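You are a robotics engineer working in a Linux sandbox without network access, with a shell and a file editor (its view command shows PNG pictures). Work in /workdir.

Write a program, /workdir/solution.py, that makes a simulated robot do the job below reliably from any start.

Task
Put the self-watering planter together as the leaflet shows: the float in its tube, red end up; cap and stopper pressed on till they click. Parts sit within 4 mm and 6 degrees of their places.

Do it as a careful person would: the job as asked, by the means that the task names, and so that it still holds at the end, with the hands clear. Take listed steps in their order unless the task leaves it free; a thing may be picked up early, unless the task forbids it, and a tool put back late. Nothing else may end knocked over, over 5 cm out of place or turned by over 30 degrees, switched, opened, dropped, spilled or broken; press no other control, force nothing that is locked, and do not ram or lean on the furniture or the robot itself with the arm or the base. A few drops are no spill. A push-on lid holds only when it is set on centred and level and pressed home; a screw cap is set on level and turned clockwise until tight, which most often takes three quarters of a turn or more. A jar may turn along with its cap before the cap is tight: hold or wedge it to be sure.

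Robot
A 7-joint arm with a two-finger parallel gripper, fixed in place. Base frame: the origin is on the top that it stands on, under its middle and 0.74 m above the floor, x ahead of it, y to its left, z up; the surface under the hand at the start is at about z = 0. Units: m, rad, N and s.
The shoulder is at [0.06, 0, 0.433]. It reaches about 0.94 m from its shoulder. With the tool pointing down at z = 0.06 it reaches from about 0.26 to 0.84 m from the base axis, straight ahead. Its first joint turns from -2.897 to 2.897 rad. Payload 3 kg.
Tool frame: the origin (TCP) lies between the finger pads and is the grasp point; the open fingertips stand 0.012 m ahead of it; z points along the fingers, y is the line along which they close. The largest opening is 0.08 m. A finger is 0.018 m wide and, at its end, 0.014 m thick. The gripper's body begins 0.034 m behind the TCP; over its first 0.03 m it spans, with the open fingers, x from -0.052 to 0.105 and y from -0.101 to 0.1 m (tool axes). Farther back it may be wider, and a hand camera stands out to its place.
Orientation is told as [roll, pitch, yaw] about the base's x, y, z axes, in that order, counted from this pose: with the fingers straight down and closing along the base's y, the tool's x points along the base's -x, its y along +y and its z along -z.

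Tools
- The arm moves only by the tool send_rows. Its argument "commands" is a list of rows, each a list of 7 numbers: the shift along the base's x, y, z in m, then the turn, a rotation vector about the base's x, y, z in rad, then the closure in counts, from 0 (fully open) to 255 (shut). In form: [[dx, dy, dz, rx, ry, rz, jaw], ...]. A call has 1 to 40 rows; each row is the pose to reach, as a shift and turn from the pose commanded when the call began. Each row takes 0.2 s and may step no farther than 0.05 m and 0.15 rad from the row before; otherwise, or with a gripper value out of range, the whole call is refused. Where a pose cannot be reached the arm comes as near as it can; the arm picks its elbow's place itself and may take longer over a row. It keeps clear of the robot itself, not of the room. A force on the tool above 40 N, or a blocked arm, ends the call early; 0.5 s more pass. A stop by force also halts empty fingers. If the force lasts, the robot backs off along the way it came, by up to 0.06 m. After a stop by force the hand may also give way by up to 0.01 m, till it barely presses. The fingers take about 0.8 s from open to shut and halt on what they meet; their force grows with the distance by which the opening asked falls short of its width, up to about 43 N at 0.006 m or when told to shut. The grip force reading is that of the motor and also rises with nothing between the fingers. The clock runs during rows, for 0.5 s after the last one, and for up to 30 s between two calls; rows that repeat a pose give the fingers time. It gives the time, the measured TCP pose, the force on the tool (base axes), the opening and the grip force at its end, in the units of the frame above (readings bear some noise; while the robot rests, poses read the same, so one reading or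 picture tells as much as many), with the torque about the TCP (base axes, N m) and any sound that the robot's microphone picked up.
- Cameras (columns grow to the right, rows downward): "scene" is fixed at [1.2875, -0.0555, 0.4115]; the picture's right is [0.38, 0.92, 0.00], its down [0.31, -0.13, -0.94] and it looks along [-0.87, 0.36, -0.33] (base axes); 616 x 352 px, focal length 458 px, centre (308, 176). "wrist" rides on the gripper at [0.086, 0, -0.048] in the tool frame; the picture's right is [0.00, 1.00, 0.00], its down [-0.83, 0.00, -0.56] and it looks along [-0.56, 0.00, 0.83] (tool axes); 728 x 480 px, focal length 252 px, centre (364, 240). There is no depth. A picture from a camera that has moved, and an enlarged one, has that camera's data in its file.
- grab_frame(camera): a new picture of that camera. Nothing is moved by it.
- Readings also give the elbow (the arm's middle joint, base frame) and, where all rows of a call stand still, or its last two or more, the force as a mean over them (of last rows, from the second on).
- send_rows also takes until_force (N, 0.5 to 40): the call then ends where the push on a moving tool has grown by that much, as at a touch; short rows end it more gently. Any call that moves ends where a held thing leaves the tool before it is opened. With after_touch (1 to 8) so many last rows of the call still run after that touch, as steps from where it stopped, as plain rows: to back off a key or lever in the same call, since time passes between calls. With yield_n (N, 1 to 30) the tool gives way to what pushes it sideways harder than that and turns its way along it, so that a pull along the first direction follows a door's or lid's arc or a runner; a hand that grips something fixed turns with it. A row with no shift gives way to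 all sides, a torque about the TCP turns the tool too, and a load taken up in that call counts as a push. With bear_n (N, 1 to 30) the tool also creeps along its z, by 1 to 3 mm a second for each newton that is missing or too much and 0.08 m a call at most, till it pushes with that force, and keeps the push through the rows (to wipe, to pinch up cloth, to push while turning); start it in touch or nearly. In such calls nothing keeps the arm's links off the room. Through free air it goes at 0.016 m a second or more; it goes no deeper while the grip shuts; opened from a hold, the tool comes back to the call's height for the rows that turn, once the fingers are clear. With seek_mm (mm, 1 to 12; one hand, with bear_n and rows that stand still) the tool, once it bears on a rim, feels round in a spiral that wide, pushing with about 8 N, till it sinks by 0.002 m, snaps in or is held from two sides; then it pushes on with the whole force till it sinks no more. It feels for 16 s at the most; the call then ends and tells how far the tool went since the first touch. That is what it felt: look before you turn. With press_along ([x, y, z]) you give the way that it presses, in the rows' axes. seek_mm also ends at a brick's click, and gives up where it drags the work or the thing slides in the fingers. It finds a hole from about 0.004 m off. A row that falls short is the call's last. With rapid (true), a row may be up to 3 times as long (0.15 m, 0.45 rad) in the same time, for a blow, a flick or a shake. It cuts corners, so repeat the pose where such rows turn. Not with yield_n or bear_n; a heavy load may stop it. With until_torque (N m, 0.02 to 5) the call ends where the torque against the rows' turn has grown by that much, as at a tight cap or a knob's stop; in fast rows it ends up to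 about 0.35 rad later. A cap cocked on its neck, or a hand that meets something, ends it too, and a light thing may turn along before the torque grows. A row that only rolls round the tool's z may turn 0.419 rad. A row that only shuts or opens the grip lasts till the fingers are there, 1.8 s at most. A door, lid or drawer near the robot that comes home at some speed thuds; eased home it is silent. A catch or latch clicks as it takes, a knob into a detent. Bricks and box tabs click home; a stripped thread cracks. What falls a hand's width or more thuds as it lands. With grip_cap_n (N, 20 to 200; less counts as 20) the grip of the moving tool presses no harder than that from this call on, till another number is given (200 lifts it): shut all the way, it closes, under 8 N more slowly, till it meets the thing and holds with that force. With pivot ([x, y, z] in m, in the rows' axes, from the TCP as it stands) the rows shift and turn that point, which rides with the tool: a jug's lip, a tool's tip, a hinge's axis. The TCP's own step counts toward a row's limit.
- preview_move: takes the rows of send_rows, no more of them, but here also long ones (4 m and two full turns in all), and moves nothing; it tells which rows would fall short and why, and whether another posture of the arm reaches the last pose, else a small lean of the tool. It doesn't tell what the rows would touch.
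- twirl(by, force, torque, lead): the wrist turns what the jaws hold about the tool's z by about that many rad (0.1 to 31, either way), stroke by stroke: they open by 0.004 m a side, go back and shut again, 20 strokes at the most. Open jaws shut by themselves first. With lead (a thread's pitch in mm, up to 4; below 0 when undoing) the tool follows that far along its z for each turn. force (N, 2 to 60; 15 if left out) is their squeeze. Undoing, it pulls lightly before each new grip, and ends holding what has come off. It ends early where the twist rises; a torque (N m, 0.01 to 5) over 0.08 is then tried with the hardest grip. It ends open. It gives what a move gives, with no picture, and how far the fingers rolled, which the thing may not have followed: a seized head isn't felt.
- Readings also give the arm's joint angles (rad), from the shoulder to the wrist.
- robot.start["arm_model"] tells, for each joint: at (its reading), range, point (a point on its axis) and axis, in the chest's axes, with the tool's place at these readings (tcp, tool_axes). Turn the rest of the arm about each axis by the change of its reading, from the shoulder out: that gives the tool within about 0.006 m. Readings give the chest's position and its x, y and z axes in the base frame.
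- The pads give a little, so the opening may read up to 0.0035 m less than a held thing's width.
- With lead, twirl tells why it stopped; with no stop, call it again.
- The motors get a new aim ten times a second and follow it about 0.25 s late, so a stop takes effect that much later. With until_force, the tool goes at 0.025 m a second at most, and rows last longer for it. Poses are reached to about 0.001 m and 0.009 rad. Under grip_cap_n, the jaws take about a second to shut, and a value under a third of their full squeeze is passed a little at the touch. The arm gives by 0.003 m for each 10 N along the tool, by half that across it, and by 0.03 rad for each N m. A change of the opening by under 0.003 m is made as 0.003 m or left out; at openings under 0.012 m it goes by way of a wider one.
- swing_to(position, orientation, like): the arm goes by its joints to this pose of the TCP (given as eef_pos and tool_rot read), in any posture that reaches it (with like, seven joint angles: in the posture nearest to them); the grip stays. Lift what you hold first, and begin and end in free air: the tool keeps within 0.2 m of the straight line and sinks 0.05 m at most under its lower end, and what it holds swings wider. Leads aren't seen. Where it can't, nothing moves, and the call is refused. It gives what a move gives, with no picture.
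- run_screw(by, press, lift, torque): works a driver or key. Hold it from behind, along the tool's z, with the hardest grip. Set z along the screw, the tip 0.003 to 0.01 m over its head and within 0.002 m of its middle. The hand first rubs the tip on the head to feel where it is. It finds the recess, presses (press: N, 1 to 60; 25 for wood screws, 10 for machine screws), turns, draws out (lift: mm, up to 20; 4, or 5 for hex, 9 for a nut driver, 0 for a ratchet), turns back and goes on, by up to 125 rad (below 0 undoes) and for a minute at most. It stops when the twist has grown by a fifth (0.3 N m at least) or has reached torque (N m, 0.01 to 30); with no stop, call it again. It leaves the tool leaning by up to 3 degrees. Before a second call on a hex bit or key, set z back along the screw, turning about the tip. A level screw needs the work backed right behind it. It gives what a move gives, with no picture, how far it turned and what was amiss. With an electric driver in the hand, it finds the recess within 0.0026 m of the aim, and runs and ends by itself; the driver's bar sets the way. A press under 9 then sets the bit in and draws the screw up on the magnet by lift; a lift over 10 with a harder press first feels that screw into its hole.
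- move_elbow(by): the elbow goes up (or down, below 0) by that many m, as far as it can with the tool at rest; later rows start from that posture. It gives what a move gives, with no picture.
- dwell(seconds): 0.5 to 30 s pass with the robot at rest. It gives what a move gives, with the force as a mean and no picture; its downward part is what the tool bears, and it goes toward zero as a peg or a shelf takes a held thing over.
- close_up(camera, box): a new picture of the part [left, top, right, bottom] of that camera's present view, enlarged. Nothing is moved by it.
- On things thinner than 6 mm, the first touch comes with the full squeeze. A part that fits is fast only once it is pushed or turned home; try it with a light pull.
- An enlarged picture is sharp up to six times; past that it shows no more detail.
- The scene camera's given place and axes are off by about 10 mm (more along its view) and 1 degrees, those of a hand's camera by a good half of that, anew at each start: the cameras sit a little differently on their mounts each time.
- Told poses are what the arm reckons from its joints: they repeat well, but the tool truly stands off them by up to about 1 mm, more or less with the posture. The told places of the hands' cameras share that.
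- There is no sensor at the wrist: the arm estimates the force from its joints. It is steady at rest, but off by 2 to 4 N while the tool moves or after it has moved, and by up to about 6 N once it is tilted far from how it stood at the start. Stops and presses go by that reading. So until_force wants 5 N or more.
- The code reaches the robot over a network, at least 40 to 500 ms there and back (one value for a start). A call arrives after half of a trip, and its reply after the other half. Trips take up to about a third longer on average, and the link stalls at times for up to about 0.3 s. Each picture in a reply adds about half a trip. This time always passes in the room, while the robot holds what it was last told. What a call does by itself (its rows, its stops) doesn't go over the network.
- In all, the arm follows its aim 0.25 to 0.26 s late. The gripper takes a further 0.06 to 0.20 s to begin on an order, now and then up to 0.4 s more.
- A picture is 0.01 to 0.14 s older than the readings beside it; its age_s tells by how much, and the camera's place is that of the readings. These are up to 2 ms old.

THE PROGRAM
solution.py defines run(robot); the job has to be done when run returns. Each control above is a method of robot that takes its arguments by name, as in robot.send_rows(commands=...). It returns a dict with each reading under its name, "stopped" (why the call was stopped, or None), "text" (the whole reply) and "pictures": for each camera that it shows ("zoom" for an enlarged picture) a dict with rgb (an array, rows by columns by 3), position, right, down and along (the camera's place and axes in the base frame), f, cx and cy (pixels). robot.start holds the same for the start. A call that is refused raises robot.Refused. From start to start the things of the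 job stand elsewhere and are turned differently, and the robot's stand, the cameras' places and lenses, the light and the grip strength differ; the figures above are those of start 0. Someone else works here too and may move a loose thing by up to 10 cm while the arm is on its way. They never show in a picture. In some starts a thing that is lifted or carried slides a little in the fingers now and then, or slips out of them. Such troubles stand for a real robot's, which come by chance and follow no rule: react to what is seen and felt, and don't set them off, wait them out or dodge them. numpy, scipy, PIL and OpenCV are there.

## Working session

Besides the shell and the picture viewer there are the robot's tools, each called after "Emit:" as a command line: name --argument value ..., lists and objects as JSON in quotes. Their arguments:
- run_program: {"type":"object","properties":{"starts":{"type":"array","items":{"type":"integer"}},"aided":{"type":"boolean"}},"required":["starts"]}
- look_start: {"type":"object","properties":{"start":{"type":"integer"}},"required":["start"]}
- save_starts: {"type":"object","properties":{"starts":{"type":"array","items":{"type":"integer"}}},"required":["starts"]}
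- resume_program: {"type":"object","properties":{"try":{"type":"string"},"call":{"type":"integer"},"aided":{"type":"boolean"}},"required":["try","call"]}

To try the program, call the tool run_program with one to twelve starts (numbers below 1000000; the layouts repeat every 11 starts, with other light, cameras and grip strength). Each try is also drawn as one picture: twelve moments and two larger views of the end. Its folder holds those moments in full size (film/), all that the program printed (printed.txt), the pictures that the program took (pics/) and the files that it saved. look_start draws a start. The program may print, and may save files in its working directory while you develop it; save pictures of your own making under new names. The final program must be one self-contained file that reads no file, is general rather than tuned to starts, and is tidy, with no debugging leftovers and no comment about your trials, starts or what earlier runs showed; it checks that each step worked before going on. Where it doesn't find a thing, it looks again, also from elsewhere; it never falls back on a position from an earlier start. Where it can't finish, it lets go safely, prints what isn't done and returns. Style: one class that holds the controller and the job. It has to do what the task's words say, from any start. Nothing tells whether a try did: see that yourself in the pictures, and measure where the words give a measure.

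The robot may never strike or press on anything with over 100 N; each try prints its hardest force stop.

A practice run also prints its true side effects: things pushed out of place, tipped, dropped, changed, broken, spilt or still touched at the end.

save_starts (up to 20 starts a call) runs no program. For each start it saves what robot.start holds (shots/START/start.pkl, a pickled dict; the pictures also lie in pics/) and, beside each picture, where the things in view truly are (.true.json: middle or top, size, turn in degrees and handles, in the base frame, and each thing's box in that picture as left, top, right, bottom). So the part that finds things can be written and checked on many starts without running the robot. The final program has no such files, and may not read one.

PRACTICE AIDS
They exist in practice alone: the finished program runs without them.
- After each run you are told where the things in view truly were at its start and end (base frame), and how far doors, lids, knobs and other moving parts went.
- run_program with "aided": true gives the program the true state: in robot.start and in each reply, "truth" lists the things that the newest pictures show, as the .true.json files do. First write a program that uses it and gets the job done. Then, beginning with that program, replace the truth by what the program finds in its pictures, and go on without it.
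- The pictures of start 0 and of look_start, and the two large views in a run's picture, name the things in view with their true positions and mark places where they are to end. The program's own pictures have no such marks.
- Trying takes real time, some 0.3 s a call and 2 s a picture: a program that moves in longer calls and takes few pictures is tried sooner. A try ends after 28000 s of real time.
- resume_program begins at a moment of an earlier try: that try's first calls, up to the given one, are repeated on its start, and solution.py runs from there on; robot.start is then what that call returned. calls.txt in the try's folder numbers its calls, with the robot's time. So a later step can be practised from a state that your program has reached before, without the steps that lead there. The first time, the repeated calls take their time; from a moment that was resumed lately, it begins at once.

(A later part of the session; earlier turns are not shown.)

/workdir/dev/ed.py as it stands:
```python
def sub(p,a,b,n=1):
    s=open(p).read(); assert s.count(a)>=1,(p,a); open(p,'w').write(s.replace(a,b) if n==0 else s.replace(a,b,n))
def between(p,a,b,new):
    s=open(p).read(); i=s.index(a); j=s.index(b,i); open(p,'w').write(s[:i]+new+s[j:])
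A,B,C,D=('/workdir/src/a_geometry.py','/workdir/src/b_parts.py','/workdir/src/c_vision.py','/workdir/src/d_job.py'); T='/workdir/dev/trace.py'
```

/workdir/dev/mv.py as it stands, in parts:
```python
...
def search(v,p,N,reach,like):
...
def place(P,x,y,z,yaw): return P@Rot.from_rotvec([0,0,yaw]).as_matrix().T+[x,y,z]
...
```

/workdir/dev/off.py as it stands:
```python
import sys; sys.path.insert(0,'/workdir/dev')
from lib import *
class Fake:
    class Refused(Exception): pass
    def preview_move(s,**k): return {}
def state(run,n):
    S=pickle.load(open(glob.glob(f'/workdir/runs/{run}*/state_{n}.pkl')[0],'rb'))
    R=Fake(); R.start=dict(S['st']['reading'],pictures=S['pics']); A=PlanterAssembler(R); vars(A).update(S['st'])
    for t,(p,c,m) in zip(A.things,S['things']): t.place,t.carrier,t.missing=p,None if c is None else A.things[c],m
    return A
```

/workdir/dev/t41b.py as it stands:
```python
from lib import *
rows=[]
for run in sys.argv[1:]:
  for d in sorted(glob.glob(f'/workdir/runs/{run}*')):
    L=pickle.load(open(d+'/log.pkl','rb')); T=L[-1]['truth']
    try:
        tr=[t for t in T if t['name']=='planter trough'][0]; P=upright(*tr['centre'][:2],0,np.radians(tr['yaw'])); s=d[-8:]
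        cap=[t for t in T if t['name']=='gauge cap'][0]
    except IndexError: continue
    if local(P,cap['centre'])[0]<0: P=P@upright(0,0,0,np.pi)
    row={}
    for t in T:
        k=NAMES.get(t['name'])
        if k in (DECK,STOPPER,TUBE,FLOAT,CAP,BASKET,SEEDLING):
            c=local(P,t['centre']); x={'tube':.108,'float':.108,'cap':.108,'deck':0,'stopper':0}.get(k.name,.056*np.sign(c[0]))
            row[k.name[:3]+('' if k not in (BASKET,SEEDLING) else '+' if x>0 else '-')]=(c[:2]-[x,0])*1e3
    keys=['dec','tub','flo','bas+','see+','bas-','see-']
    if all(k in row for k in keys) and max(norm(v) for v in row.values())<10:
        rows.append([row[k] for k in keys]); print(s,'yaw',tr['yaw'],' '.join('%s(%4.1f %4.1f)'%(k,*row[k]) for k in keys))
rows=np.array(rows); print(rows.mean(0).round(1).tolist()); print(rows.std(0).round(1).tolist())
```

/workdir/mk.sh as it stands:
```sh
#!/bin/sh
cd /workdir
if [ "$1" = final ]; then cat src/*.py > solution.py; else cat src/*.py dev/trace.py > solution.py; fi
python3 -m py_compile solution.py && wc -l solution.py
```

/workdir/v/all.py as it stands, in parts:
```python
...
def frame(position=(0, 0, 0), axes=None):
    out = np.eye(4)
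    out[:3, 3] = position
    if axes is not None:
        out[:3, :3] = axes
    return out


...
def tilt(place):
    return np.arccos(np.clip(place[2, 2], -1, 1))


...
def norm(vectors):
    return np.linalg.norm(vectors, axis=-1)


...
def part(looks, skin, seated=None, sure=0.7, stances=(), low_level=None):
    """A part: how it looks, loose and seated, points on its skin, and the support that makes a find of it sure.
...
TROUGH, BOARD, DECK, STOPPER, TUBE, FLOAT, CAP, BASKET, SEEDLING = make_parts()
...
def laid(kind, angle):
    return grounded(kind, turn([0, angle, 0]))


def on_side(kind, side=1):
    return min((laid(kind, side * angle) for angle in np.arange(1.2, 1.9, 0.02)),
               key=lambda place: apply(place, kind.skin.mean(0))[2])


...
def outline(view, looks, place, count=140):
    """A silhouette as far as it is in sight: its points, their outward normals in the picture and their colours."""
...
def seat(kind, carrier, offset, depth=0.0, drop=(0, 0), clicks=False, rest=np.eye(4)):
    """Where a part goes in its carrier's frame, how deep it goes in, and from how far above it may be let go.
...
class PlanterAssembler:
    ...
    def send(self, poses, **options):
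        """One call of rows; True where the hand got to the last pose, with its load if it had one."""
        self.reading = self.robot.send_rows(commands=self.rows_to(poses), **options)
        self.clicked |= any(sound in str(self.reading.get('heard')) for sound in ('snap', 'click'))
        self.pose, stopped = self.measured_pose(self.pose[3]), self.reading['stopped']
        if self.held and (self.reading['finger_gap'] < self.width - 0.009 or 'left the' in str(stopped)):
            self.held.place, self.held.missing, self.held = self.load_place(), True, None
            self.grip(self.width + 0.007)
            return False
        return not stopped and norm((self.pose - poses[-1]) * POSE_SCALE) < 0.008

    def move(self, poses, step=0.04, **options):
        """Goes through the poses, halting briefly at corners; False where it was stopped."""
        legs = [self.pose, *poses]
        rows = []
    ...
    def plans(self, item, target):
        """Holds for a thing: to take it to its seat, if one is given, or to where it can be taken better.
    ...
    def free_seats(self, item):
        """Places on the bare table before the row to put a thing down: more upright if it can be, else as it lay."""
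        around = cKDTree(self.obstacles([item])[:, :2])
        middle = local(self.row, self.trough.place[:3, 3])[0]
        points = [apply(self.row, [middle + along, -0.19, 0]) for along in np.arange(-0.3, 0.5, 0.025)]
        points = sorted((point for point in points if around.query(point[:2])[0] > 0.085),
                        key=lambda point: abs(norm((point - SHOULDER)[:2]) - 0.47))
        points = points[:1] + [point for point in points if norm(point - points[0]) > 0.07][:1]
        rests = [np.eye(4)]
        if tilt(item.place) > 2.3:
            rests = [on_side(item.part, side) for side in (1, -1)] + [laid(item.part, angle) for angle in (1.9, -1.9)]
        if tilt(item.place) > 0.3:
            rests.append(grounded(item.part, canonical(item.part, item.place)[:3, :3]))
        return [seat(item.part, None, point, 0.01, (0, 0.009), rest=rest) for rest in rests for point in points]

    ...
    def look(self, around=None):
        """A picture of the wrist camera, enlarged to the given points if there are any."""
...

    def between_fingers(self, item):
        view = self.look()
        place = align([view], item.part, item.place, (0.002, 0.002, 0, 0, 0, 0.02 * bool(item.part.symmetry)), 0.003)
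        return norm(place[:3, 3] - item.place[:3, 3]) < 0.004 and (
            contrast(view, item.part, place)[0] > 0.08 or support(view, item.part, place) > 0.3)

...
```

View /workdir/v/a.png

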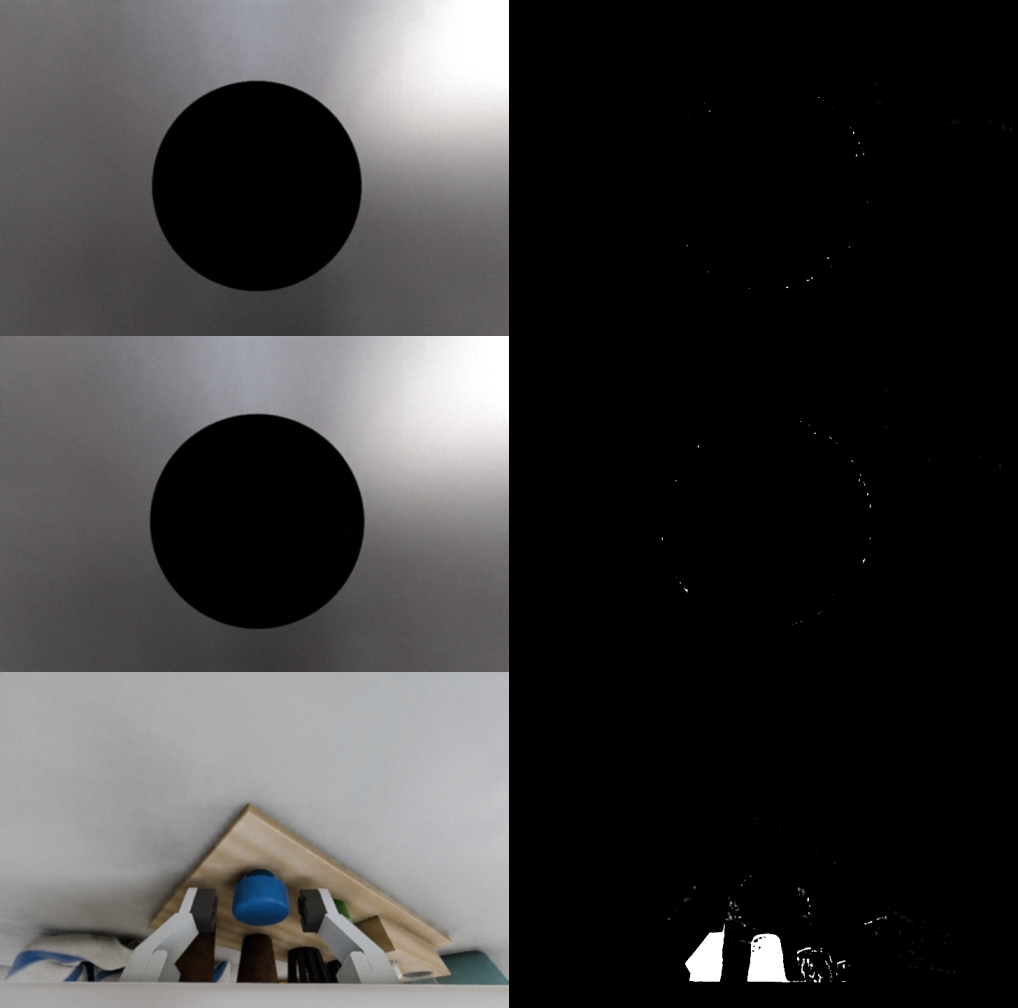

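```bash
cd /workdir; cat > /tmp/e.py <<'E'
exec(open('dev/ed.py').read())
sub(D,'''    def between_fingers(self, item):
        view = self.look()
''','''    def between_fingers(self, item):
        """False where the camera, if anything of the place is in its sight, doesn't show a thing there."""
        view = self.look()
''')
sub(D,'''        return norm(place[:3, 3] - item.place[:3, 3]) < 0.004 and (
''','''        return outline(view, item.part, item.place).share < 0.1 or norm(place[:3, 3] - item.place[:3, 3]) < 0.004 and (
''')
sub(D,'''            return False
        item.place, item.missing = place, False
        return True
''','''            return False
        if item.missing:
            print(f'Not sure: the {item.part.name} was felt to go into its place, but could not be seen there.')
        item.place, item.missing = place, False
        return True
''')
E
python3 /tmp/e.py; ./mk.sh; awk 'length>120' src/*.py; ls runs/073_start253*/state*; cd dev; cat > t85.py <<'E'
from off import *
import re
for run in ('073_start253','073_start254'):
    tr=open(glob.glob(f'/workdir/runs/{run}*/trace.txt')[0]).read()
    for name,kind in (('cap',CAP),('stopper',STOPPER),('basket',BASKET)):
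        n=int(re.search(r'STEP #(\d+) '+name,tr).group(1)); A=state(run,n)
        item=[t for t in A.things if t.part is kind][0]
        target={'cap':seat(CAP, A.tube, (0, 0, 0.094), 0.01, clicks=True),'stopper':seat(STOPPER, A.deck, (0, 0, 0.015), 0.009, clicks=True),'basket':seat(BASKET, A.deck, (0.056, 0, -0.03), 0.035, (0, 0.003))}[name]
        for xy in ((0.6,0.12),(0.45,0.1),(0.7,0.05)):
            item.place=frame((*xy,0))@laid(kind,np.pi); t0=time.time()
            h=next(filter(None,A.plans(item,target)),None)
            print(run,name,xy,'%.0fs'%(time.time()-t0),h and (h.pose[3:].round(2),h.release.pose[3:].round(2),round(tilt(h.target.rest),2),round(h.cost,1)),flush=True)
E
python3 t85.py
```

```text
2337 solution.py
runs/073_start253/state_106.pkl
runs/073_start253/state_130.pkl
runs/073_start253/state_147.pkl
runs/073_start253/state_164.pkl
runs/073_start253/state_181.pkl
runs/073_start253/state_31.pkl
runs/073_start253/state_49.pkl
runs/073_start253/state_69.pkl
runs/073_start253/state_89.pkl
073_start253 cap (0.6, 0.12) 11s (array([-0.26,  0.74,  0.  ]), array([ 0.26, -0.5 ,  0.  ]), np.float64(1.9), np.float64(6.7))
073_start253 cap (0.45, 0.1) 11s (array([0.  , 0.84, 0.  ]), array([ 0. , -0.4,  0. ]), np.float64(1.9), np.float64(6.4))
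073_start253 cap (0.7, 0.05) 10s (array([2.62, 0.74, 0.  ]), array([ 2.62, -0.5 ,  0.  ]), np.float64(1.9), np.float64(6.8))
073_start253 stopper (0.6, 0.12) 23s (array([3.27, 0.84, 0.  ]), array([ 3.27, -0.4 ,  0.  ]), np.float64(1.9), np.float64(6.3))
073_start253 stopper (0.45, 0.1) 22s (array([3.27, 0.84, 0.  ]), array([ 3.27, -0.4 ,  0.  ]), np.float64(1.9), np.float64(6.3))
073_start253 stopper (0.7, 0.05) 18s (array([3.14, 0.74, 0.  ]), array([ 3.14, -0.5 ,  0.  ]), np.float64(1.9), np.float64(6.5))
073_start253 basket (0.6, 0.12) 14s (array([ 0.39,  0.74, -0.  ]), array([ 0.39, -0.5 , -0.  ]), np.float64(1.9), np.float64(3.3))
073_start253 basket (0.45, 0.1) 12s (array([ 0.13,  0.84, -0.  ]), array([ 0.13, -0.4 , -0.  ]), np.float64(1.9), np.float64(3.3))
073_start253 basket (0.7, 0.05) 10s (array([ 1.31,  0.74, -0.  ]), array([ 1.31, -0.5 ,  0.  ]), np.float64(1.9), np.float64(3.3))
073_start254 cap (0.6, 0.12) 11s (array([-0.13,  0.84,  0.  ]), array([ 0.13, -0.4 ,  0.  ]), np.float64(1.9), np.float64(6.9))
073_start254 cap (0.45, 0.1) 12s (array([3.27, 0.84, 0.  ]), array([ 3.27, -0.4 ,  0.  ]), np.float64(1.9), np.float64(6.5))
073_start254 cap (0.7, 0.05) 9s (array([2.62, 0.74, 0.  ]), array([ 2.62, -0.5 ,  0.  ]), np.float64(1.9), np.float64(6.7))
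073_start254 stopper (0.6, 0.12) 20s (array([3.4 , 0.74, 0.  ]), array([ 3.4, -0.5,  0. ]), np.float64(1.9), np.float64(6.7))
073_start254 stopper (0.45, 0.1) 22s (array([3.27, 0.84, 0.  ]), array([ 3.27, -0.4 ,  0.  ]), np.float64(1.9), np.float64(6.3))
073_start254 stopper (0.7, 0.05) 15s (array([3.14, 0.74, 0.  ]), array([ 3.14, -0.5 ,  0.  ]), np.float64(1.9), np.float64(6.7))
073_start254 basket (0.6, 0.12) 10s (array([1.05, 0.74, 0.  ]), array([ 1.05, -0.5 ,  0.  ]), np.float64(1.9), np.float64(3.3))
073_start254 basket (0.45, 0.1) 11s (array([ 0.26,  0.84, -0.  ]), array([ 0.26, -0.4 ,  0.  ]), np.float64(1.9), np.float64(3.3))
073_start254 basket (0.7, 0.05) 8s (array([ 1.57,  0.84, -0.  ]), array([ 1.57, -0.4 , -0.  ]), np.float64(1.9), np.float64(3.3))
```

```bash
cd /workdir; cat > /tmp/e.py <<'E'
exec(open('dev/ed.py').read())
sub(D,'''            rests = [on_side(item.part, side) for side in (1, -1)] + [laid(item.part, angle) for angle in (1.9, -1.9)]
''','''            rests = [on_side(item.part, side) for side in (1, -1)]
            rests += [laid(item.part, angle) for angle in (1.75, -1.75, 1.9, -1.9)]
''')
E
python3 /tmp/e.py; ./mk.sh; cd dev; python3 t85.py 2>&1 | cut -c1-150 | head -9
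```

```text
2338 solution.py
073_start253 cap (0.6, 0.12) 9s (array([3.27, 0.84, 0.  ]), array([ 3.27, -0.55,  0.  ]), np.float64(1.75), np.float64(8.8))
073_start253 cap (0.45, 0.1) 8s (array([0.  , 0.84, 0.  ]), array([ 0.26, -0.55, -0.  ]), np.float64(1.75), np.float64(8.5))
073_start253 cap (0.7, 0.05) 7s (array([3.4 , 0.84, 0.  ]), array([ 3.4 , -0.55,  0.  ]), np.float64(1.75), np.float64(9.4))
073_start253 stopper (0.6, 0.12) 18s (array([3.27, 0.84, 0.  ]), array([ 3.27, -0.55,  0.  ]), np.float64(1.75), np.float64(8.2))
073_start253 stopper (0.45, 0.1) 19s (array([3.27, 0.84, 0.  ]), array([ 3.27, -0.55,  0.  ]), np.float64(1.75), np.float64(8.2))
073_start253 stopper (0.7, 0.05) 16s (array([-1.31,  0.84,  0.  ]), array([ 0.26, -0.55,  0.  ]), np.float64(1.75), np.float64(9.1))
073_start253 basket (0.6, 0.12) 15s (array([-0.39,  0.84,  0.  ]), array([ 0.13, -0.55,  0.  ]), np.float64(1.75), np.float64(3.5))
073_start253 basket (0.45, 0.1) 12s (array([ 0.13,  0.84, -0.  ]), array([ 0.13, -0.55, -0.  ]), np.float64(1.75), np.float64(3.3))
073_start253 basket (0.7, 0.05) 11s (array([2.49, 0.84, 0.  ]), array([ 2.49, -0.55,  0.  ]), np.float64(1.75), np.float64(3.4))
```

Emit:
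run_program --starts '[264,265,266,267,268,269,270,271,272,273,274]' --aided true

```text
start 264: the program ran to its end; ended at 560 s after 239 calls; force stops 0; side effects: none; picture: runs/074_start264/film.png
truly, at the start (base frame, m): planter trough middle [0.444, 0.282, 0.035], turned 2.0 degrees; planter deck middle [0.131, 0.299, 0.012], turned 24.0 degrees; gauge tube middle [0.645, 0.235, 0.061], turned 0.0 degrees; gauge float middle [0.705, 0.235, 0.053], turned 0.0 degrees; net basket middle [0.635, 0.315, 0.032], turned 0.0 degrees; seedling plug middle [0.775, 0.315, 0.056], turned 0.0 degrees; net basket middle [0.707, 0.315, 0.032], turned 0.0 degrees; seedling plug middle [0.838, 0.315, 0.056], turned 0.0 degrees; filler stopper middle [0.835, 0.235, 0.021], turned 0.0 degrees; gauge cap middle [0.77, 0.235, 0.016], turned 0.0 degrees
truly, at the end (base frame, m): planter trough middle [0.444, 0.282, 0.035], turned 2.0 degrees; planter deck middle [0.444, 0.282, 0.07], turned 2.0 degrees; gauge tube middle [0.552, 0.285, 0.062], turned 2.0 degrees; gauge float middle [0.55, 0.285, 0.058], turned 4.0 degrees; net basket middle [0.499, 0.283, 0.051], turned -28.0 degrees; seedling plug middle [0.499, 0.283, 0.079], turned 2.0 degrees; net basket middle [0.387, 0.28, 0.051], turned -13.0 degrees; seedling plug middle [0.387, 0.28, 0.079], turned 1.0 degrees; filler stopper middle [0.444, 0.282, 0.084], turned 31.0 degrees; gauge cap middle [0.552, 0.285, 0.111], turned 2.0 degrees; yellow t-shirt middle [0.526, 0.508, 0.032], its own corners (two of the hem, then the upper outer ends) [[0.531, 0.429, 0.001], [0.522, 0.501, 0.001], [0.624, 0.557, 0.001], [0.449, 0.453, 0.001]], the middle of its top edge [0.548, 0.592, 0.005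], 20% lying open; seedling board middle [0.735, 0.28, 0.018], turned 0.0 degrees

start 265: the program ran to its end; ended at 501 s after 208 calls; force stops 0; side effects: none; picture: runs/074_start265/film.png
truly, at the start (base frame, m): planter trough middle [0.312, 0.268, 0.035], turned 1.0 degrees; planter deck middle [0.007, 0.296, 0.012], turned 24.0 degrees; gauge tube middle [0.545, 0.235, 0.061], turned 0.0 degrees; gauge float middle [0.605, 0.235, 0.053], turned 0.0 degrees; net basket middle [0.535, 0.315, 0.032], turned 0.0 degrees; seedling plug middle [0.675, 0.315, 0.056], turned 0.0 degrees; net basket middle [0.607, 0.315, 0.032], turned 0.0 degrees; seedling plug middle [0.738, 0.315, 0.056], turned 0.0 degrees; filler stopper middle [0.735, 0.235, 0.021], turned 0.0 degrees; gauge cap middle [0.67, 0.235, 0.016], turned 0.0 degrees; seedling board middle [0.635, 0.28, 0.018], turned 0.0 degrees; yellow t-shirt middle [0.426, 0.508, 0.032], its own corners (two of the hem, then the upper outer ends) [[0.431, 0.429, 0.001], [0.422, 0.501, 0.001], [0.524, 0.557, 0.001], [0.349, 0.453, 0.001]], the middle of its top edge [0.448, 0.592, 0.005], 20% lying open; tea towel middle [0.732, 0.505, 0.023], its own corners [[0.594, 0.516, 0.001], [0.739, 0.437, 0.001], [0.84, 0.577, 0.001], [0.701, 0.584, 0.012]], 23% lying open
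truly, at the end (base frame, m): planter trough middle [0.312, 0.268, 0.035], turned 1.0 degrees; planter deck middle [0.312, 0.269, 0.07], turned 1.0 degrees; gauge tube middle [0.42, 0.272, 0.062], turned 0.0 degrees; gauge float middle [0.42, 0.273, 0.058], turned -1.0 degrees; net basket middle [0.368, 0.269, 0.051], turned -89.0 degrees; seedling plug middle [0.367, 0.269, 0.079], turned 2.0 degrees; net basket middle [0.255, 0.268, 0.051], turned 16.0 degrees; seedling plug middle [0.255, 0.266, 0.079], turned 1.0 degrees; filler stopper middle [0.312, 0.269, 0.084], turned 0.0 degrees; gauge cap middle [0.42, 0.272, 0.111], turned 1.0 degrees; yellow t-shirt middle [0.426, 0.508, 0.032], its own corners (two of the hem, then the upper outer ends) [[0.431, 0.429, 0.001], [0.422, 0.501, 0.001], [0.524, 0.557, 0.001], [0.349, 0.453, 0.001]], the middle of its top edge [0.448, 0.592, 0.005], 20% lying open; seedling board middle [0.635, 0.28, 0.018], turned 0.0 degrees

start 266: the program ran to its end; ended at 496 s after 215 calls; force stops 0; side effects: none; picture: runs/074_start266/film.png
truly, at the start (base frame, m): planter trough middle [0.423, 0.297, 0.035], turned -3.0 degrees; planter deck middle [0.12, 0.291, 0.012], turned -18.0 degrees; gauge tube middle [0.645, 0.235, 0.061], turned 0.0 degrees; gauge float middle [0.705, 0.235, 0.053], turned 0.0 degrees; net basket middle [0.635, 0.315, 0.032], turned 0.0 degrees; seedling plug middle [0.775, 0.315, 0.056], turned 0.0 degrees; net basket middle [0.707, 0.315, 0.032], turned 0.0 degrees; seedling plug middle [0.838, 0.315, 0.056], turned 0.0 degrees; filler stopper middle [0.835, 0.235, 0.021], turned 0.0 degrees; gauge cap middle [0.77, 0.235, 0.016], turned 0.0 degrees
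truly, at the end (base frame, m): planter trough middle [0.423, 0.297, 0.035], turned -3.0 degrees; planter deck middle [0.422, 0.296, 0.07], turned -3.0 degrees; gauge tube middle [0.531, 0.29, 0.062], turned -4.0 degrees; gauge float middle [0.53, 0.289, 0.058], turned -3.0 degrees; net basket middle [0.477, 0.293, 0.051], turned -3.0 degrees; seedling plug middle [0.478, 0.293, 0.079], turned -2.0 degrees; net basket middle [0.365, 0.299, 0.051], turned 11.0 degrees; seedling plug middle [0.365, 0.299, 0.079], turned -3.0 degrees; filler stopper middle [0.422, 0.296, 0.084], turned 20.0 degrees; gauge cap middle [0.531, 0.29, 0.111], turned -3.0 degrees; yellow t-shirt middle [0.526, 0.508, 0.032], its own corners (two of the hem, then the upper outer ends) [[0.531, 0.429, 0.001], [0.522, 0.501, 0.001], [0.624, 0.557, 0.001], [0.449, 0.453, 0.001]], the middle of its top edge [0.548, 0.592, 0.005], 20% lying open; seedling board middle [0.735, 0.28, 0.018], turned 0.0 degrees; planter leaflet middle [0.165, 0.531, 0.133], turned 6.0 degrees

start 267: the program ran to its end; ended at 567 s after 214 calls; force stops 0; side effects: none; picture: runs/074_start267/film.png
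truly, at the start (base frame, m): planter trough middle [0.427, 0.294, 0.035], turned 4.0 degrees; planter deck middle [0.112, 0.265, 0.012], turned -18.0 degrees; gauge tube middle [0.645, 0.235, 0.061], turned 0.0 degrees; gauge float middle [0.705, 0.235, 0.053], turned 0.0 degrees; net basket middle [0.635, 0.315, 0.032], turned 0.0 degrees; seedling plug middle [0.775, 0.315, 0.056], turned 0.0 degrees; net basket middle [0.707, 0.315, 0.032], turned 0.0 degrees; seedling plug middle [0.838, 0.315, 0.056], turned 0.0 degrees; filler stopper middle [0.835, 0.235, 0.021], turned 0.0 degrees; gauge cap middle [0.77, 0.235, 0.016], turned 0.0 degrees
truly, at the end (base frame, m): planter trough middle [0.427, 0.294, 0.035], turned 4.0 degrees; planter deck middle [0.427, 0.294, 0.07], turned 3.0 degrees; gauge tube middle [0.536, 0.301, 0.062], turned -3.0 degrees; gauge float middle [0.537, 0.301, 0.058], turned 8.0 degrees; net basket middle [0.484, 0.299, 0.051], turned 11.0 degrees; seedling plug middle [0.484, 0.299, 0.079], turned 5.0 degrees; net basket middle [0.371, 0.291, 0.051], turned 26.0 degrees; seedling plug middle [0.373, 0.29, 0.079], turned 3.0 degrees; filler stopper middle [0.427, 0.294, 0.084], turned -10.0 degrees; gauge cap middle [0.536, 0.301, 0.111], turned 4.0 degrees; yellow t-shirt middle [0.526, 0.508, 0.032], its own corners (two of the hem, then the upper outer ends) [[0.531, 0.429, 0.001], [0.522, 0.501, 0.001], [0.624, 0.557, 0.001], [0.449, 0.453, 0.001]], the middle of its top edge [0.548, 0.592, 0.005], 20% lying open; seedling board middle [0.735, 0.28, 0.018], turned 0.0 degrees; planter leaflet middle [0.195, 0.527, 0.133], turned -2.0 degrees

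start 268: the program ran to its end; ended at 554 s after 220 calls; force stops 0; side effects: none; picture: runs/074_start268/film.png
truly, at the start (base frame, m): planter trough middle [0.403, 0.262, 0.035], turned 11.0 degrees; planter deck middle [0.079, 0.27, 0.012], turned 14.0 degrees; gauge tube middle [0.645, 0.235, 0.061], turned 0.0 degrees; gauge float middle [0.705, 0.235, 0.053], turned 0.0 degrees; net basket middle [0.635, 0.315, 0.032], turned 0.0 degrees; seedling plug middle [0.775, 0.315, 0.056], turned 0.0 degrees; net basket middle [0.707, 0.315, 0.032], turned 0.0 degrees; seedling plug middle [0.838, 0.315, 0.056], turned 0.0 degrees; filler stopper middle [0.835, 0.235, 0.021], turned 0.0 degrees; gauge cap middle [0.77, 0.235, 0.016], turned 0.0 degrees; yellow t-shirt middle [0.526, 0.508, 0.032], its own corners (two of the hem, then the upper outer ends) [[0.53, 0.429, 0.001], [0.522, 0.501, 0.001], [0.624, 0.557, 0.001], [0.449, 0.453, 0.001]], the middle of its top edge [0.548, 0.592, 0.005], 20% lying open; planter leaflet middle [0.111, 0.524, 0.133], turned -2.0 degrees; seedling board middle [0.735, 0.28, 0.018], turned 0.0 degrees
truly, at the end (base frame, m): planter trough middle [0.403, 0.262, 0.035], turned 11.0 degrees; planter deck middle [0.403, 0.261, 0.07], turned 11.0 degrees; gauge tube middle [0.509, 0.283, 0.062], turned -4.0 degrees; gauge float middle [0.509, 0.282, 0.058], turned 7.0 degrees; net basket middle [0.457, 0.272, 0.051], turned 18.0 degrees; seedling plug middle [0.457, 0.272, 0.079], turned 12.0 degrees; net basket middle [0.347, 0.25, 0.051], turned 25.0 degrees; seedling plug middle [0.348, 0.252, 0.079], turned 10.0 degrees; filler stopper middle [0.403, 0.261, 0.084], turned -4.0 degrees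; gauge cap middle [0.509, 0.283, 0.111], turned 11.0 degrees; yellow t-shirt middle [0.526, 0.508, 0.032], its own corners (two of the hem, then the upper outer ends) [[0.53, 0.429, 0.001], [0.522, 0.501, 0.001], [0.624, 0.557, 0.001], [0.449, 0.453, 0.001]], the middle of its top edge [0.548, 0.592, 0.005], 20% lying open; seedling board middle [0.735, 0.28, 0.018], turned 0.0 degrees

start 269: the program ran to its end; ended at 609 s after 247 calls; force stops 0; side effects: none; picture: runs/074_start269/film.png
truly, at the start (base frame, m): planter trough middle [0.408, 0.297, 0.035], turned 3.0 degrees; planter deck middle [0.098, 0.261, 0.012], turned 16.0 degrees; gauge tube middle [0.645, 0.235, 0.061], turned 0.0 degrees; gauge float middle [0.705, 0.235, 0.053], turned 0.0 degrees; net basket middle [0.635, 0.315, 0.032], turned 0.0 degrees; seedling plug middle [0.775, 0.315, 0.056], turned 0.0 degrees; net basket middle [0.707, 0.315, 0.032], turned 0.0 degrees; seedling plug middle [0.838, 0.315, 0.056], turned 0.0 degrees; filler stopper middle [0.835, 0.235, 0.021], turned 0.0 degrees; gauge cap middle [0.77, 0.235, 0.016], turned 0.0 degrees
truly, at the end (base frame, m): planter trough middle [0.408, 0.297, 0.035], turned 3.0 degrees; planter deck middle [0.407, 0.297, 0.07], turned 3.0 degrees; gauge tube middle [0.515, 0.302, 0.062], turned 3.0 degrees; gauge float middle [0.514, 0.302, 0.058], turned -6.0 degrees; net basket middle [0.464, 0.3, 0.051], turned -41.0 degrees; seedling plug middle [0.463, 0.299, 0.079], turned 2.0 degrees; net basket middle [0.352, 0.295, 0.051], turned -12.0 degrees; seedling plug middle [0.351, 0.294, 0.079], turned 3.0 degrees; filler stopper middle [0.407, 0.297, 0.084], turned -12.0 degrees; gauge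 cap middle [0.515, 0.302, 0.111], turned -4.0 degrees; yellow t-shirt middle [0.526, 0.508, 0.032], its own corners (two of the hem, then the upper outer ends) [[0.531, 0.429, 0.001], [0.522, 0.501, 0.001], [0.624, 0.557, 0.001], [0.449, 0.453, 0.001]], the middle of its top edge [0.548, 0.592, 0.005], 20% lying open; seedling board middle [0.709, 0.297, 0.018], turned -7.0 degrees; planter leaflet middle [0.139, 0.53, 0.133], turned 9.0 degrees

start 270: the program ran to its end; ended at 500 s after 207 calls; force stops 0; side effects: none; picture: runs/074_start270/film.png
truly, at the start (base frame, m): planter trough middle [0.305, 0.3, 0.035], turned -11.0 degrees; planter deck middle [0.012, 0.276, 0.012], turned 16.0 degrees; gauge tube middle [0.544, 0.23, 0.061], turned 0.0 degrees; gauge float middle [0.604, 0.23, 0.053], turned 0.0 degrees; net basket middle [0.533, 0.309, 0.032], turned 0.0 degrees; seedling plug middle [0.673, 0.31, 0.056], turned 0.0 degrees; net basket middle [0.605, 0.31, 0.032], turned 0.0 degrees; seedling plug middle [0.736, 0.31, 0.056], turned 0.0 degrees; filler stopper middle [0.734, 0.23, 0.021], turned 0.0 degrees; gauge cap middle [0.669, 0.23, 0.016], turned 0.0 degrees
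truly, at the end (base frame, m): planter trough middle [0.305, 0.3, 0.035], turned -11.0 degrees; planter deck middle [0.306, 0.3, 0.07], turned -11.0 degrees; gauge tube middle [0.413, 0.28, 0.062], turned -3.0 degrees; gauge float middle [0.413, 0.279, 0.058], turned -4.0 degrees; net basket middle [0.361, 0.289, 0.051], turned -4.0 degrees; seedling plug middle [0.361, 0.29, 0.079], turned -11.0 degrees; net basket middle [0.251, 0.311, 0.051], turned 11.0 degrees; seedling plug middle [0.251, 0.31, 0.079], turned -11.0 degrees; filler stopper middle [0.306, 0.3, 0.084], turned -4.0 degrees; gauge cap middle [0.413, 0.28, 0.111], turned -4.0 degrees; planter leaflet middle [0.041, 0.533, 0.133], turned 3.0 degrees; yellow t-shirt middle [0.426, 0.508, 0.032], its own corners (two of the hem, then the upper outer ends) [[0.43, 0.429, 0.001], [0.422, 0.501, 0.001], [0.524, 0.557, 0.001], [0.349, 0.453, 0.001]], the middle of its top edge [0.448, 0.592, 0.005], 20% lying open

start 271: the program ran to its end; ended at 482 s after 204 calls; force stops 0; side effects: none; picture: runs/074_start271/film.png
truly, at the start (base frame, m): planter trough middle [0.305, 0.265, 0.035], turned -13.0 degrees; planter deck middle [0.007, 0.274, 0.012], turned 7.0 degrees; gauge tube middle [0.545, 0.235, 0.061], turned 0.0 degrees; gauge float middle [0.605, 0.235, 0.053], turned 0.0 degrees; net basket middle [0.535, 0.315, 0.032], turned 0.0 degrees; seedling plug middle [0.675, 0.315, 0.056], turned 0.0 degrees; net basket middle [0.607, 0.315, 0.032], turned 0.0 degrees; seedling plug middle [0.738, 0.315, 0.056], turned 0.0 degrees; filler stopper middle [0.735, 0.235, 0.021], turned 0.0 degrees; gauge cap middle [0.67, 0.235, 0.016], turned 0.0 degrees; yellow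 t-shirt middle [0.426, 0.508, 0.032], its own corners (two of the hem, then the upper outer ends) [[0.431, 0.429, 0.001], [0.422, 0.501, 0.001], [0.524, 0.557, 0.001], [0.349, 0.453, 0.001]], the middle of its top edge [0.448, 0.592, 0.005], 20% lying open; planter leaflet middle [-0.015, 0.529, 0.133], turned -7.0 degrees
truly, at the end (base frame, m): planter trough middle [0.305, 0.265, 0.035], turned -13.0 degrees; planter deck middle [0.304, 0.265, 0.07], turned -13.0 degrees; gauge tube middle [0.41, 0.241, 0.062], turned 2.0 degrees; gauge float middle [0.411, 0.241, 0.058], turned 1.0 degrees; net basket middle [0.359, 0.252, 0.051], turned -103.0 degrees; seedling plug middle [0.359, 0.252, 0.079], turned -13.0 degrees; net basket middle [0.25, 0.277, 0.051], turned 2.0 degrees; seedling plug middle [0.249, 0.277, 0.079], turned -13.0 degrees; filler stopper middle [0.304, 0.265, 0.084], turned 1.0 degrees; gauge cap middle [0.41, 0.241, 0.111], turned 2.0 degrees; yellow t-shirt middle [0.426, 0.508, 0.032], its own corners (two of the hem, then the upper outer ends) [[0.431, 0.429, 0.001], [0.422, 0.501, 0.001], [0.524, 0.557, 0.001], [0.349, 0.453, 0.001]], the middle of its top edge [0.448, 0.592, 0.005], 20% lying open; planter leaflet middle [-0.015, 0.529, 0.133], turned -7.0 degrees

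start 272: the program ran to its end; ended at 564 s after 225 calls; force stops 0; side effects: none; picture: runs/074_start272/film.png
truly, at the start (base frame, m): planter trough middle [0.016, 0.448, 0.035], turned 28.0 degrees; planter deck middle [-0.226, 0.197, 0.012], turned 66.0 degrees; gauge tube middle [0.219, 0.552, 0.061], turned 45.0 degrees; gauge float middle [0.262, 0.594, 0.053], turned 45.0 degrees; net basket middle [0.155, 0.601, 0.032], turned 45.0 degrees; seedling plug middle [0.254, 0.7, 0.056], turned 45.0 degrees; net basket middle [0.206, 0.652, 0.032], turned 45.0 degrees; seedling plug middle [0.299, 0.745, 0.056], turned 45.0 degrees; filler stopper middle [0.353, 0.686, 0.021], turned 45.0 degrees; gauge cap middle [0.307, 0.64, 0.016], turned 45.0 degrees; yellow t-shirt middle [-0.058, 0.66, 0.032], its own corners (two of the hem, then the upper outer ends) [[0.001, 0.608, 0.001], [-0.056, 0.652, 0.001], [-0.024, 0.765, 0.001], [-0.074, 0.567, 0.001]], the middle of its top edge [-0.102, 0.735, 0.005], 20% lying open; planter leaflet middle [-0.358, 0.409, 0.133], turned 52.0 degrees
truly, at the end (base frame, m): planter trough middle [0.016, 0.448, 0.035], turned 28.0 degrees; planter deck middle [0.016, 0.448, 0.07], turned 28.0 degrees; gauge tube middle [0.112, 0.5, 0.062], turned 44.0 degrees; gauge float middle [0.113, 0.5, 0.058], turned 41.0 degrees; net basket middle [0.066, 0.476, 0.051], turned 116.0 degrees; seedling plug middle [0.065, 0.475, 0.079], turned 27.0 degrees; net basket middle [-0.033, 0.421, 0.051], turned 43.0 degrees; seedling plug middle [-0.033, 0.422, 0.079], turned 28.0 degrees; filler stopper middle [0.016, 0.448, 0.084], turned 36.0 degrees; gauge cap middle [0.112, 0.5, 0.111], turned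 42.0 degrees; yellow t-shirt middle [-0.058, 0.66, 0.032], its own corners (two of the hem, then the upper outer ends) [[0.001, 0.608, 0.001], [-0.056, 0.652, 0.001], [-0.024, 0.765, 0.001], [-0.074, 0.567, 0.001]], the middle of its top edge [-0.102, 0.735, 0.005], 20% lying open; seedling board middle [0.251, 0.647, 0.018], turned 45.0 degrees

start 273: the program ran to its end; ended at 499 s after 213 calls; force stops 0; side effects: none; picture: runs/074_start273/film.png
truly, at the start (base frame, m): planter trough middle [0.408, 0.262, 0.035], turned 8.0 degrees; planter deck middle [0.068, 0.274, 0.012], turned -8.0 degrees; gauge tube middle [0.645, 0.235, 0.061], turned 0.0 degrees; gauge float middle [0.705, 0.235, 0.053], turned 0.0 degrees; net basket middle [0.635, 0.315, 0.032], turned 0.0 degrees; seedling plug middle [0.775, 0.315, 0.056], turned 0.0 degrees; net basket middle [0.707, 0.315, 0.032], turned 0.0 degrees; seedling plug middle [0.838, 0.315, 0.056], turned 0.0 degrees; filler stopper middle [0.835, 0.235, 0.021], turned 0.0 degrees; gauge cap middle [0.77, 0.235, 0.016], turned 0.0 degrees; planter leaflet middle [0.141, 0.538, 0.133], turned -2.0 degrees; yellow t-shirt middle [0.526, 0.508, 0.032], its own corners (two of the hem, then the upper outer ends) [[0.531, 0.429, 0.001], [0.522, 0.501, 0.001], [0.624, 0.557, 0.001], [0.449, 0.453, 0.001]], the middle of its top edge [0.548, 0.592, 0.005], 20% lying open
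truly, at the end (base frame, m): planter trough middle [0.408, 0.262, 0.035], turned 8.0 degrees; planter deck middle [0.409, 0.263, 0.07], turned 8.0 degrees; gauge tube middle [0.517, 0.279, 0.062], turned 1.0 degrees; gauge float middle [0.517, 0.28, 0.058], turned 1.0 degrees; net basket middle [0.466, 0.271, 0.051], turned 16.0 degrees; seedling plug middle [0.465, 0.27, 0.079], turned 9.0 degrees; net basket middle [0.353, 0.254, 0.051], turned 23.0 degrees; seedling plug middle [0.354, 0.254, 0.079], turned 8.0 degrees; filler stopper middle [0.409, 0.263, 0.084], turned -6.0 degrees; gauge cap middle [0.517, 0.279, 0.111], turned 8.0 degrees; yellow t-shirt middle [0.526, 0.508, 0.032], its own corners (two of the hem, then the upper outer ends) [[0.531, 0.429, 0.001], [0.522, 0.501, 0.001], [0.624, 0.557, 0.001], [0.449, 0.453, 0.001]], the middle of its top edge [0.548, 0.592, 0.005], 20% lying open; seedling board middle [0.735, 0.28, 0.018], turned 0.0 degrees

start 274: the program ran to its end; ended at 512 s after 203 calls; force stops 0; side effects: none; picture: runs/074_start274/film.png
truly, at the start (base frame, m): planter trough middle [0.427, 0.263, 0.035], turned -5.0 degrees; planter deck middle [0.08, 0.261, 0.012], turned 7.0 degrees; gauge tube middle [0.645, 0.235, 0.061], turned 0.0 degrees; gauge float middle [0.705, 0.235, 0.053], turned 0.0 degrees; net basket middle [0.635, 0.315, 0.032], turned 0.0 degrees; seedling plug middle [0.775, 0.315, 0.056], turned 0.0 degrees; net basket middle [0.707, 0.315, 0.032], turned 0.0 degrees; seedling plug middle [0.838, 0.315, 0.056], turned 0.0 degrees; filler stopper middle [0.835, 0.235, 0.021], turned 0.0 degrees; gauge cap middle [0.77, 0.235, 0.016], turned 0.0 degrees
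truly, at the end (base frame, m): planter trough middle [0.428, 0.263, 0.035], turned -5.0 degrees; planter deck middle [0.429, 0.263, 0.07], turned -5.0 degrees; gauge tube middle [0.537, 0.255, 0.062], turned -3.0 degrees; gauge float middle [0.537, 0.255, 0.058], turned 3.0 degrees; net basket middle [0.484, 0.258, 0.051], turned 33.0 degrees; seedling plug middle [0.485, 0.258, 0.079], turned -3.0 degrees; net basket middle [0.373, 0.266, 0.051], turned 10.0 degrees; seedling plug middle [0.372, 0.267, 0.079], turned -4.0 degrees; filler stopper middle [0.429, 0.263, 0.084], turned 19.0 degrees; gauge cap middle [0.537, 0.255, 0.111], turned 3.0 degrees; yellow t-shirt middle [0.526, 0.508, 0.032], its own corners (two of the hem, then the upper outer ends) [[0.53, 0.429, 0.001], [0.522, 0.501, 0.001], [0.624, 0.557, 0.001], [0.449, 0.453, 0.001]], the middle of its top edge [0.548, 0.592, 0.005], 20% lying open; seedling board middle [0.735, 0.28, 0.018], turned 0.0 degrees
truly, parts that move: brown carton back wall turns from 90 (shut) to 0 (open) degrees: 178 at the start, 178 to 178 on the way, 178 at the end; brown carton left wall turns from 90 (shut) to 0 (open) degrees: 2 at the start, 2 to 2 on the way, 2 at the end; brown carton back bottom flap turns from 90 (shut) to 0 (open) degrees: 0 at the start, 0 to 0 on the way, 0 at the end; brown carton right bottom flap turns from 90 (shut) to 0 (open) degrees: -0 at the start, -0 to -0 on the way, -0 at the end; brown carton front bottom flap turns from 90 (shut) to 0 (open) degrees: 0 at the start, 0 to 0 on the way, 0 at the end
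```

```bash
cd /workdir; cp -r src src_074; cd dev; python3 t41b.py 074; cd ..; cat runs/074*/printed.txt; for s in 264 269; do echo == $s; grep -v "      off" runs/074_start$s/trace.txt | grep -E "^(STEP|find|nudge|survey|insert.*False|lower.*False|between.*False|refresh.*False|pick.*False|sight_pl.*False|inspect.*False)|left the|REFUS" | sed 's/np.float64//g; s/array//g; s/  */ /g' | cut -c1-150; done; grep -c "^nudge" runs/074*/trace.txt
```

```text
start264 yaw 2.0 dec( 0.0  0.0) tub( 0.0 -0.8) flo(-2.0 -0.7) bas+(-1.0 -0.9) see+(-1.0 -0.9) bas-(-1.0 -0.0) see-(-1.0 -0.0)
start265 yaw 1.0 dec( 0.0  1.0) tub( 0.1  2.1) flo( 0.1  3.1) bas+( 0.0  0.0) see+(-1.0  0.0) bas-(-1.0  1.0) see-(-1.0 -1.0)
start266 yaw -3.0 dec(-0.9 -1.1) tub( 0.2 -1.3) flo(-0.7 -2.4) bas+(-1.9 -1.2) see+(-0.9 -1.1) bas-(-2.0 -1.0) see-(-2.0 -1.0)
start267 yaw 4.0 dec( 0.0  0.0) tub( 1.2 -0.6) flo( 2.2 -0.7) bas+( 1.2  1.0) see+( 1.2  1.0) bas-(-0.1  0.9) see-( 1.9 -0.2)
start268 yaw 11.0 dec(-0.2 -1.0) tub( 0.1  0.4) flo(-0.1 -0.6) bas+(-1.1 -0.5) see+(-1.1 -0.5) bas-(-1.3 -1.1) see-( 0.1  0.7)
start269 yaw 3.0 dec(-1.0  0.1) tub(-0.9 -0.6) flo(-1.9 -0.6) bas+( 0.1  0.1) see+(-1.0 -0.9) bas-(-0.0  0.9) see-(-1.1 -0.0)
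start270 yaw -11.0 dec( 1.0  0.2) tub( 1.8  1.0) flo( 2.0 -0.0) bas+( 1.1 -0.1) see+( 0.9  0.9) bas-( 0.9  0.5) see-( 1.1 -0.5)
start271 yaw -13.0 dec(-1.0 -0.2) tub(-0.3  0.2) flo( 0.7  0.5) bas+(-0.5 -0.5) see+(-0.5 -0.5) bas-(-0.3 -0.7) see-(-1.3 -0.9)
start272 yaw 28.0 dec( 0.0  0.0) tub( 1.2  0.8) flo( 2.1  0.4) bas+( 1.3  1.2) see+(-0.1  0.8) bas-( 0.1 -0.8) see-( 0.5  0.0)
start273 yaw 8.0 dec( 1.1  0.9) tub( 2.3  1.7) flo( 2.4  2.7) bas+( 2.7  0.8) see+( 1.6 -0.0) bas-( 0.4 -0.3) see-( 1.4 -0.4)
start274 yaw -5.0 dec( 1.0  0.1) tub( 1.3  1.5) flo( 1.3  1.5) bas+( 0.2 -0.1) see+( 1.2 -0.0) bas-( 0.9 -1.8) see-(-0.1 -0.9)
[[0.0, -0.0], [0.6, 0.4], [0.6, 0.3], [0.2, -0.0], [-0.1, -0.1], [-0.3, -0.2], [-0.1, -0.4]]
[[0.7, 0.6], [0.9, 1.1], [1.5, 1.5], [1.2, 0.7], [1.0, 0.7], [0.9, 0.9], [1.2, 0.5]]
== 264
survey #24 14.8s 
find_planter #31 1.4s (True, 'trough@[0.443 0.281 0.035] err[-0.9 -0.9 0. ] dyaw-0.3 tilt0.0/0')
STEP #31 deck
refresh #36 0.1s (False, 'deck@[0.131 0.299 0.012] err[ 44.6 -44. 0. ] dyaw3.0 tilt0.0/0')
find #46 5.1s (True, 'deck@[0.086 0.343 0.013] err[ 0.1 -0.3 1.1] dyaw0.4 tilt0.0/0')
STEP #63 stopper
lower #77 0.0s (False, 'stopper', ([ 0.1, 0.1, 27.8]), 0, ([ 0.95, -0.56, -0. ]))
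STEP #104 tube
STEP #121 float
STEP #138 cap
STEP #156 basket
STEP #173 basket
STEP #190 seedling
STEP #207 seedling
== 269
survey #27 15.4s 
find_planter #34 1.4s (True, 'trough@[0.408 0.295 0.035] err[-0.3 -1.6 -0.1] dyaw0.3 tilt0.0/0')
STEP #34 deck
STEP #52 stopper
STEP #76 tube
STEP #102 float
STEP #123 cap
STEP #145 basket
find #164 5.5s (True, 'basket@[0.613 0.344 0.032] err[-0.6 -0.4 0. ] tilt0.0/0')
STEP #180 basket
STEP #198 seedling
STEP #215 seedling
runs/074_start264/trace.txt:0
runs/074_start265/trace.txt:0
runs/074_start266/trace.txt:0
runs/074_start267/trace.txt:0
runs/074_start268/trace.txt:0
runs/074_start269/trace.txt:0
runs/074_start270/trace.txt:0
runs/074_start271/trace.txt:1
runs/074_start272/trace.txt:0
runs/074_start273/trace.txt:0
runs/074_start274/trace.txt:0
```

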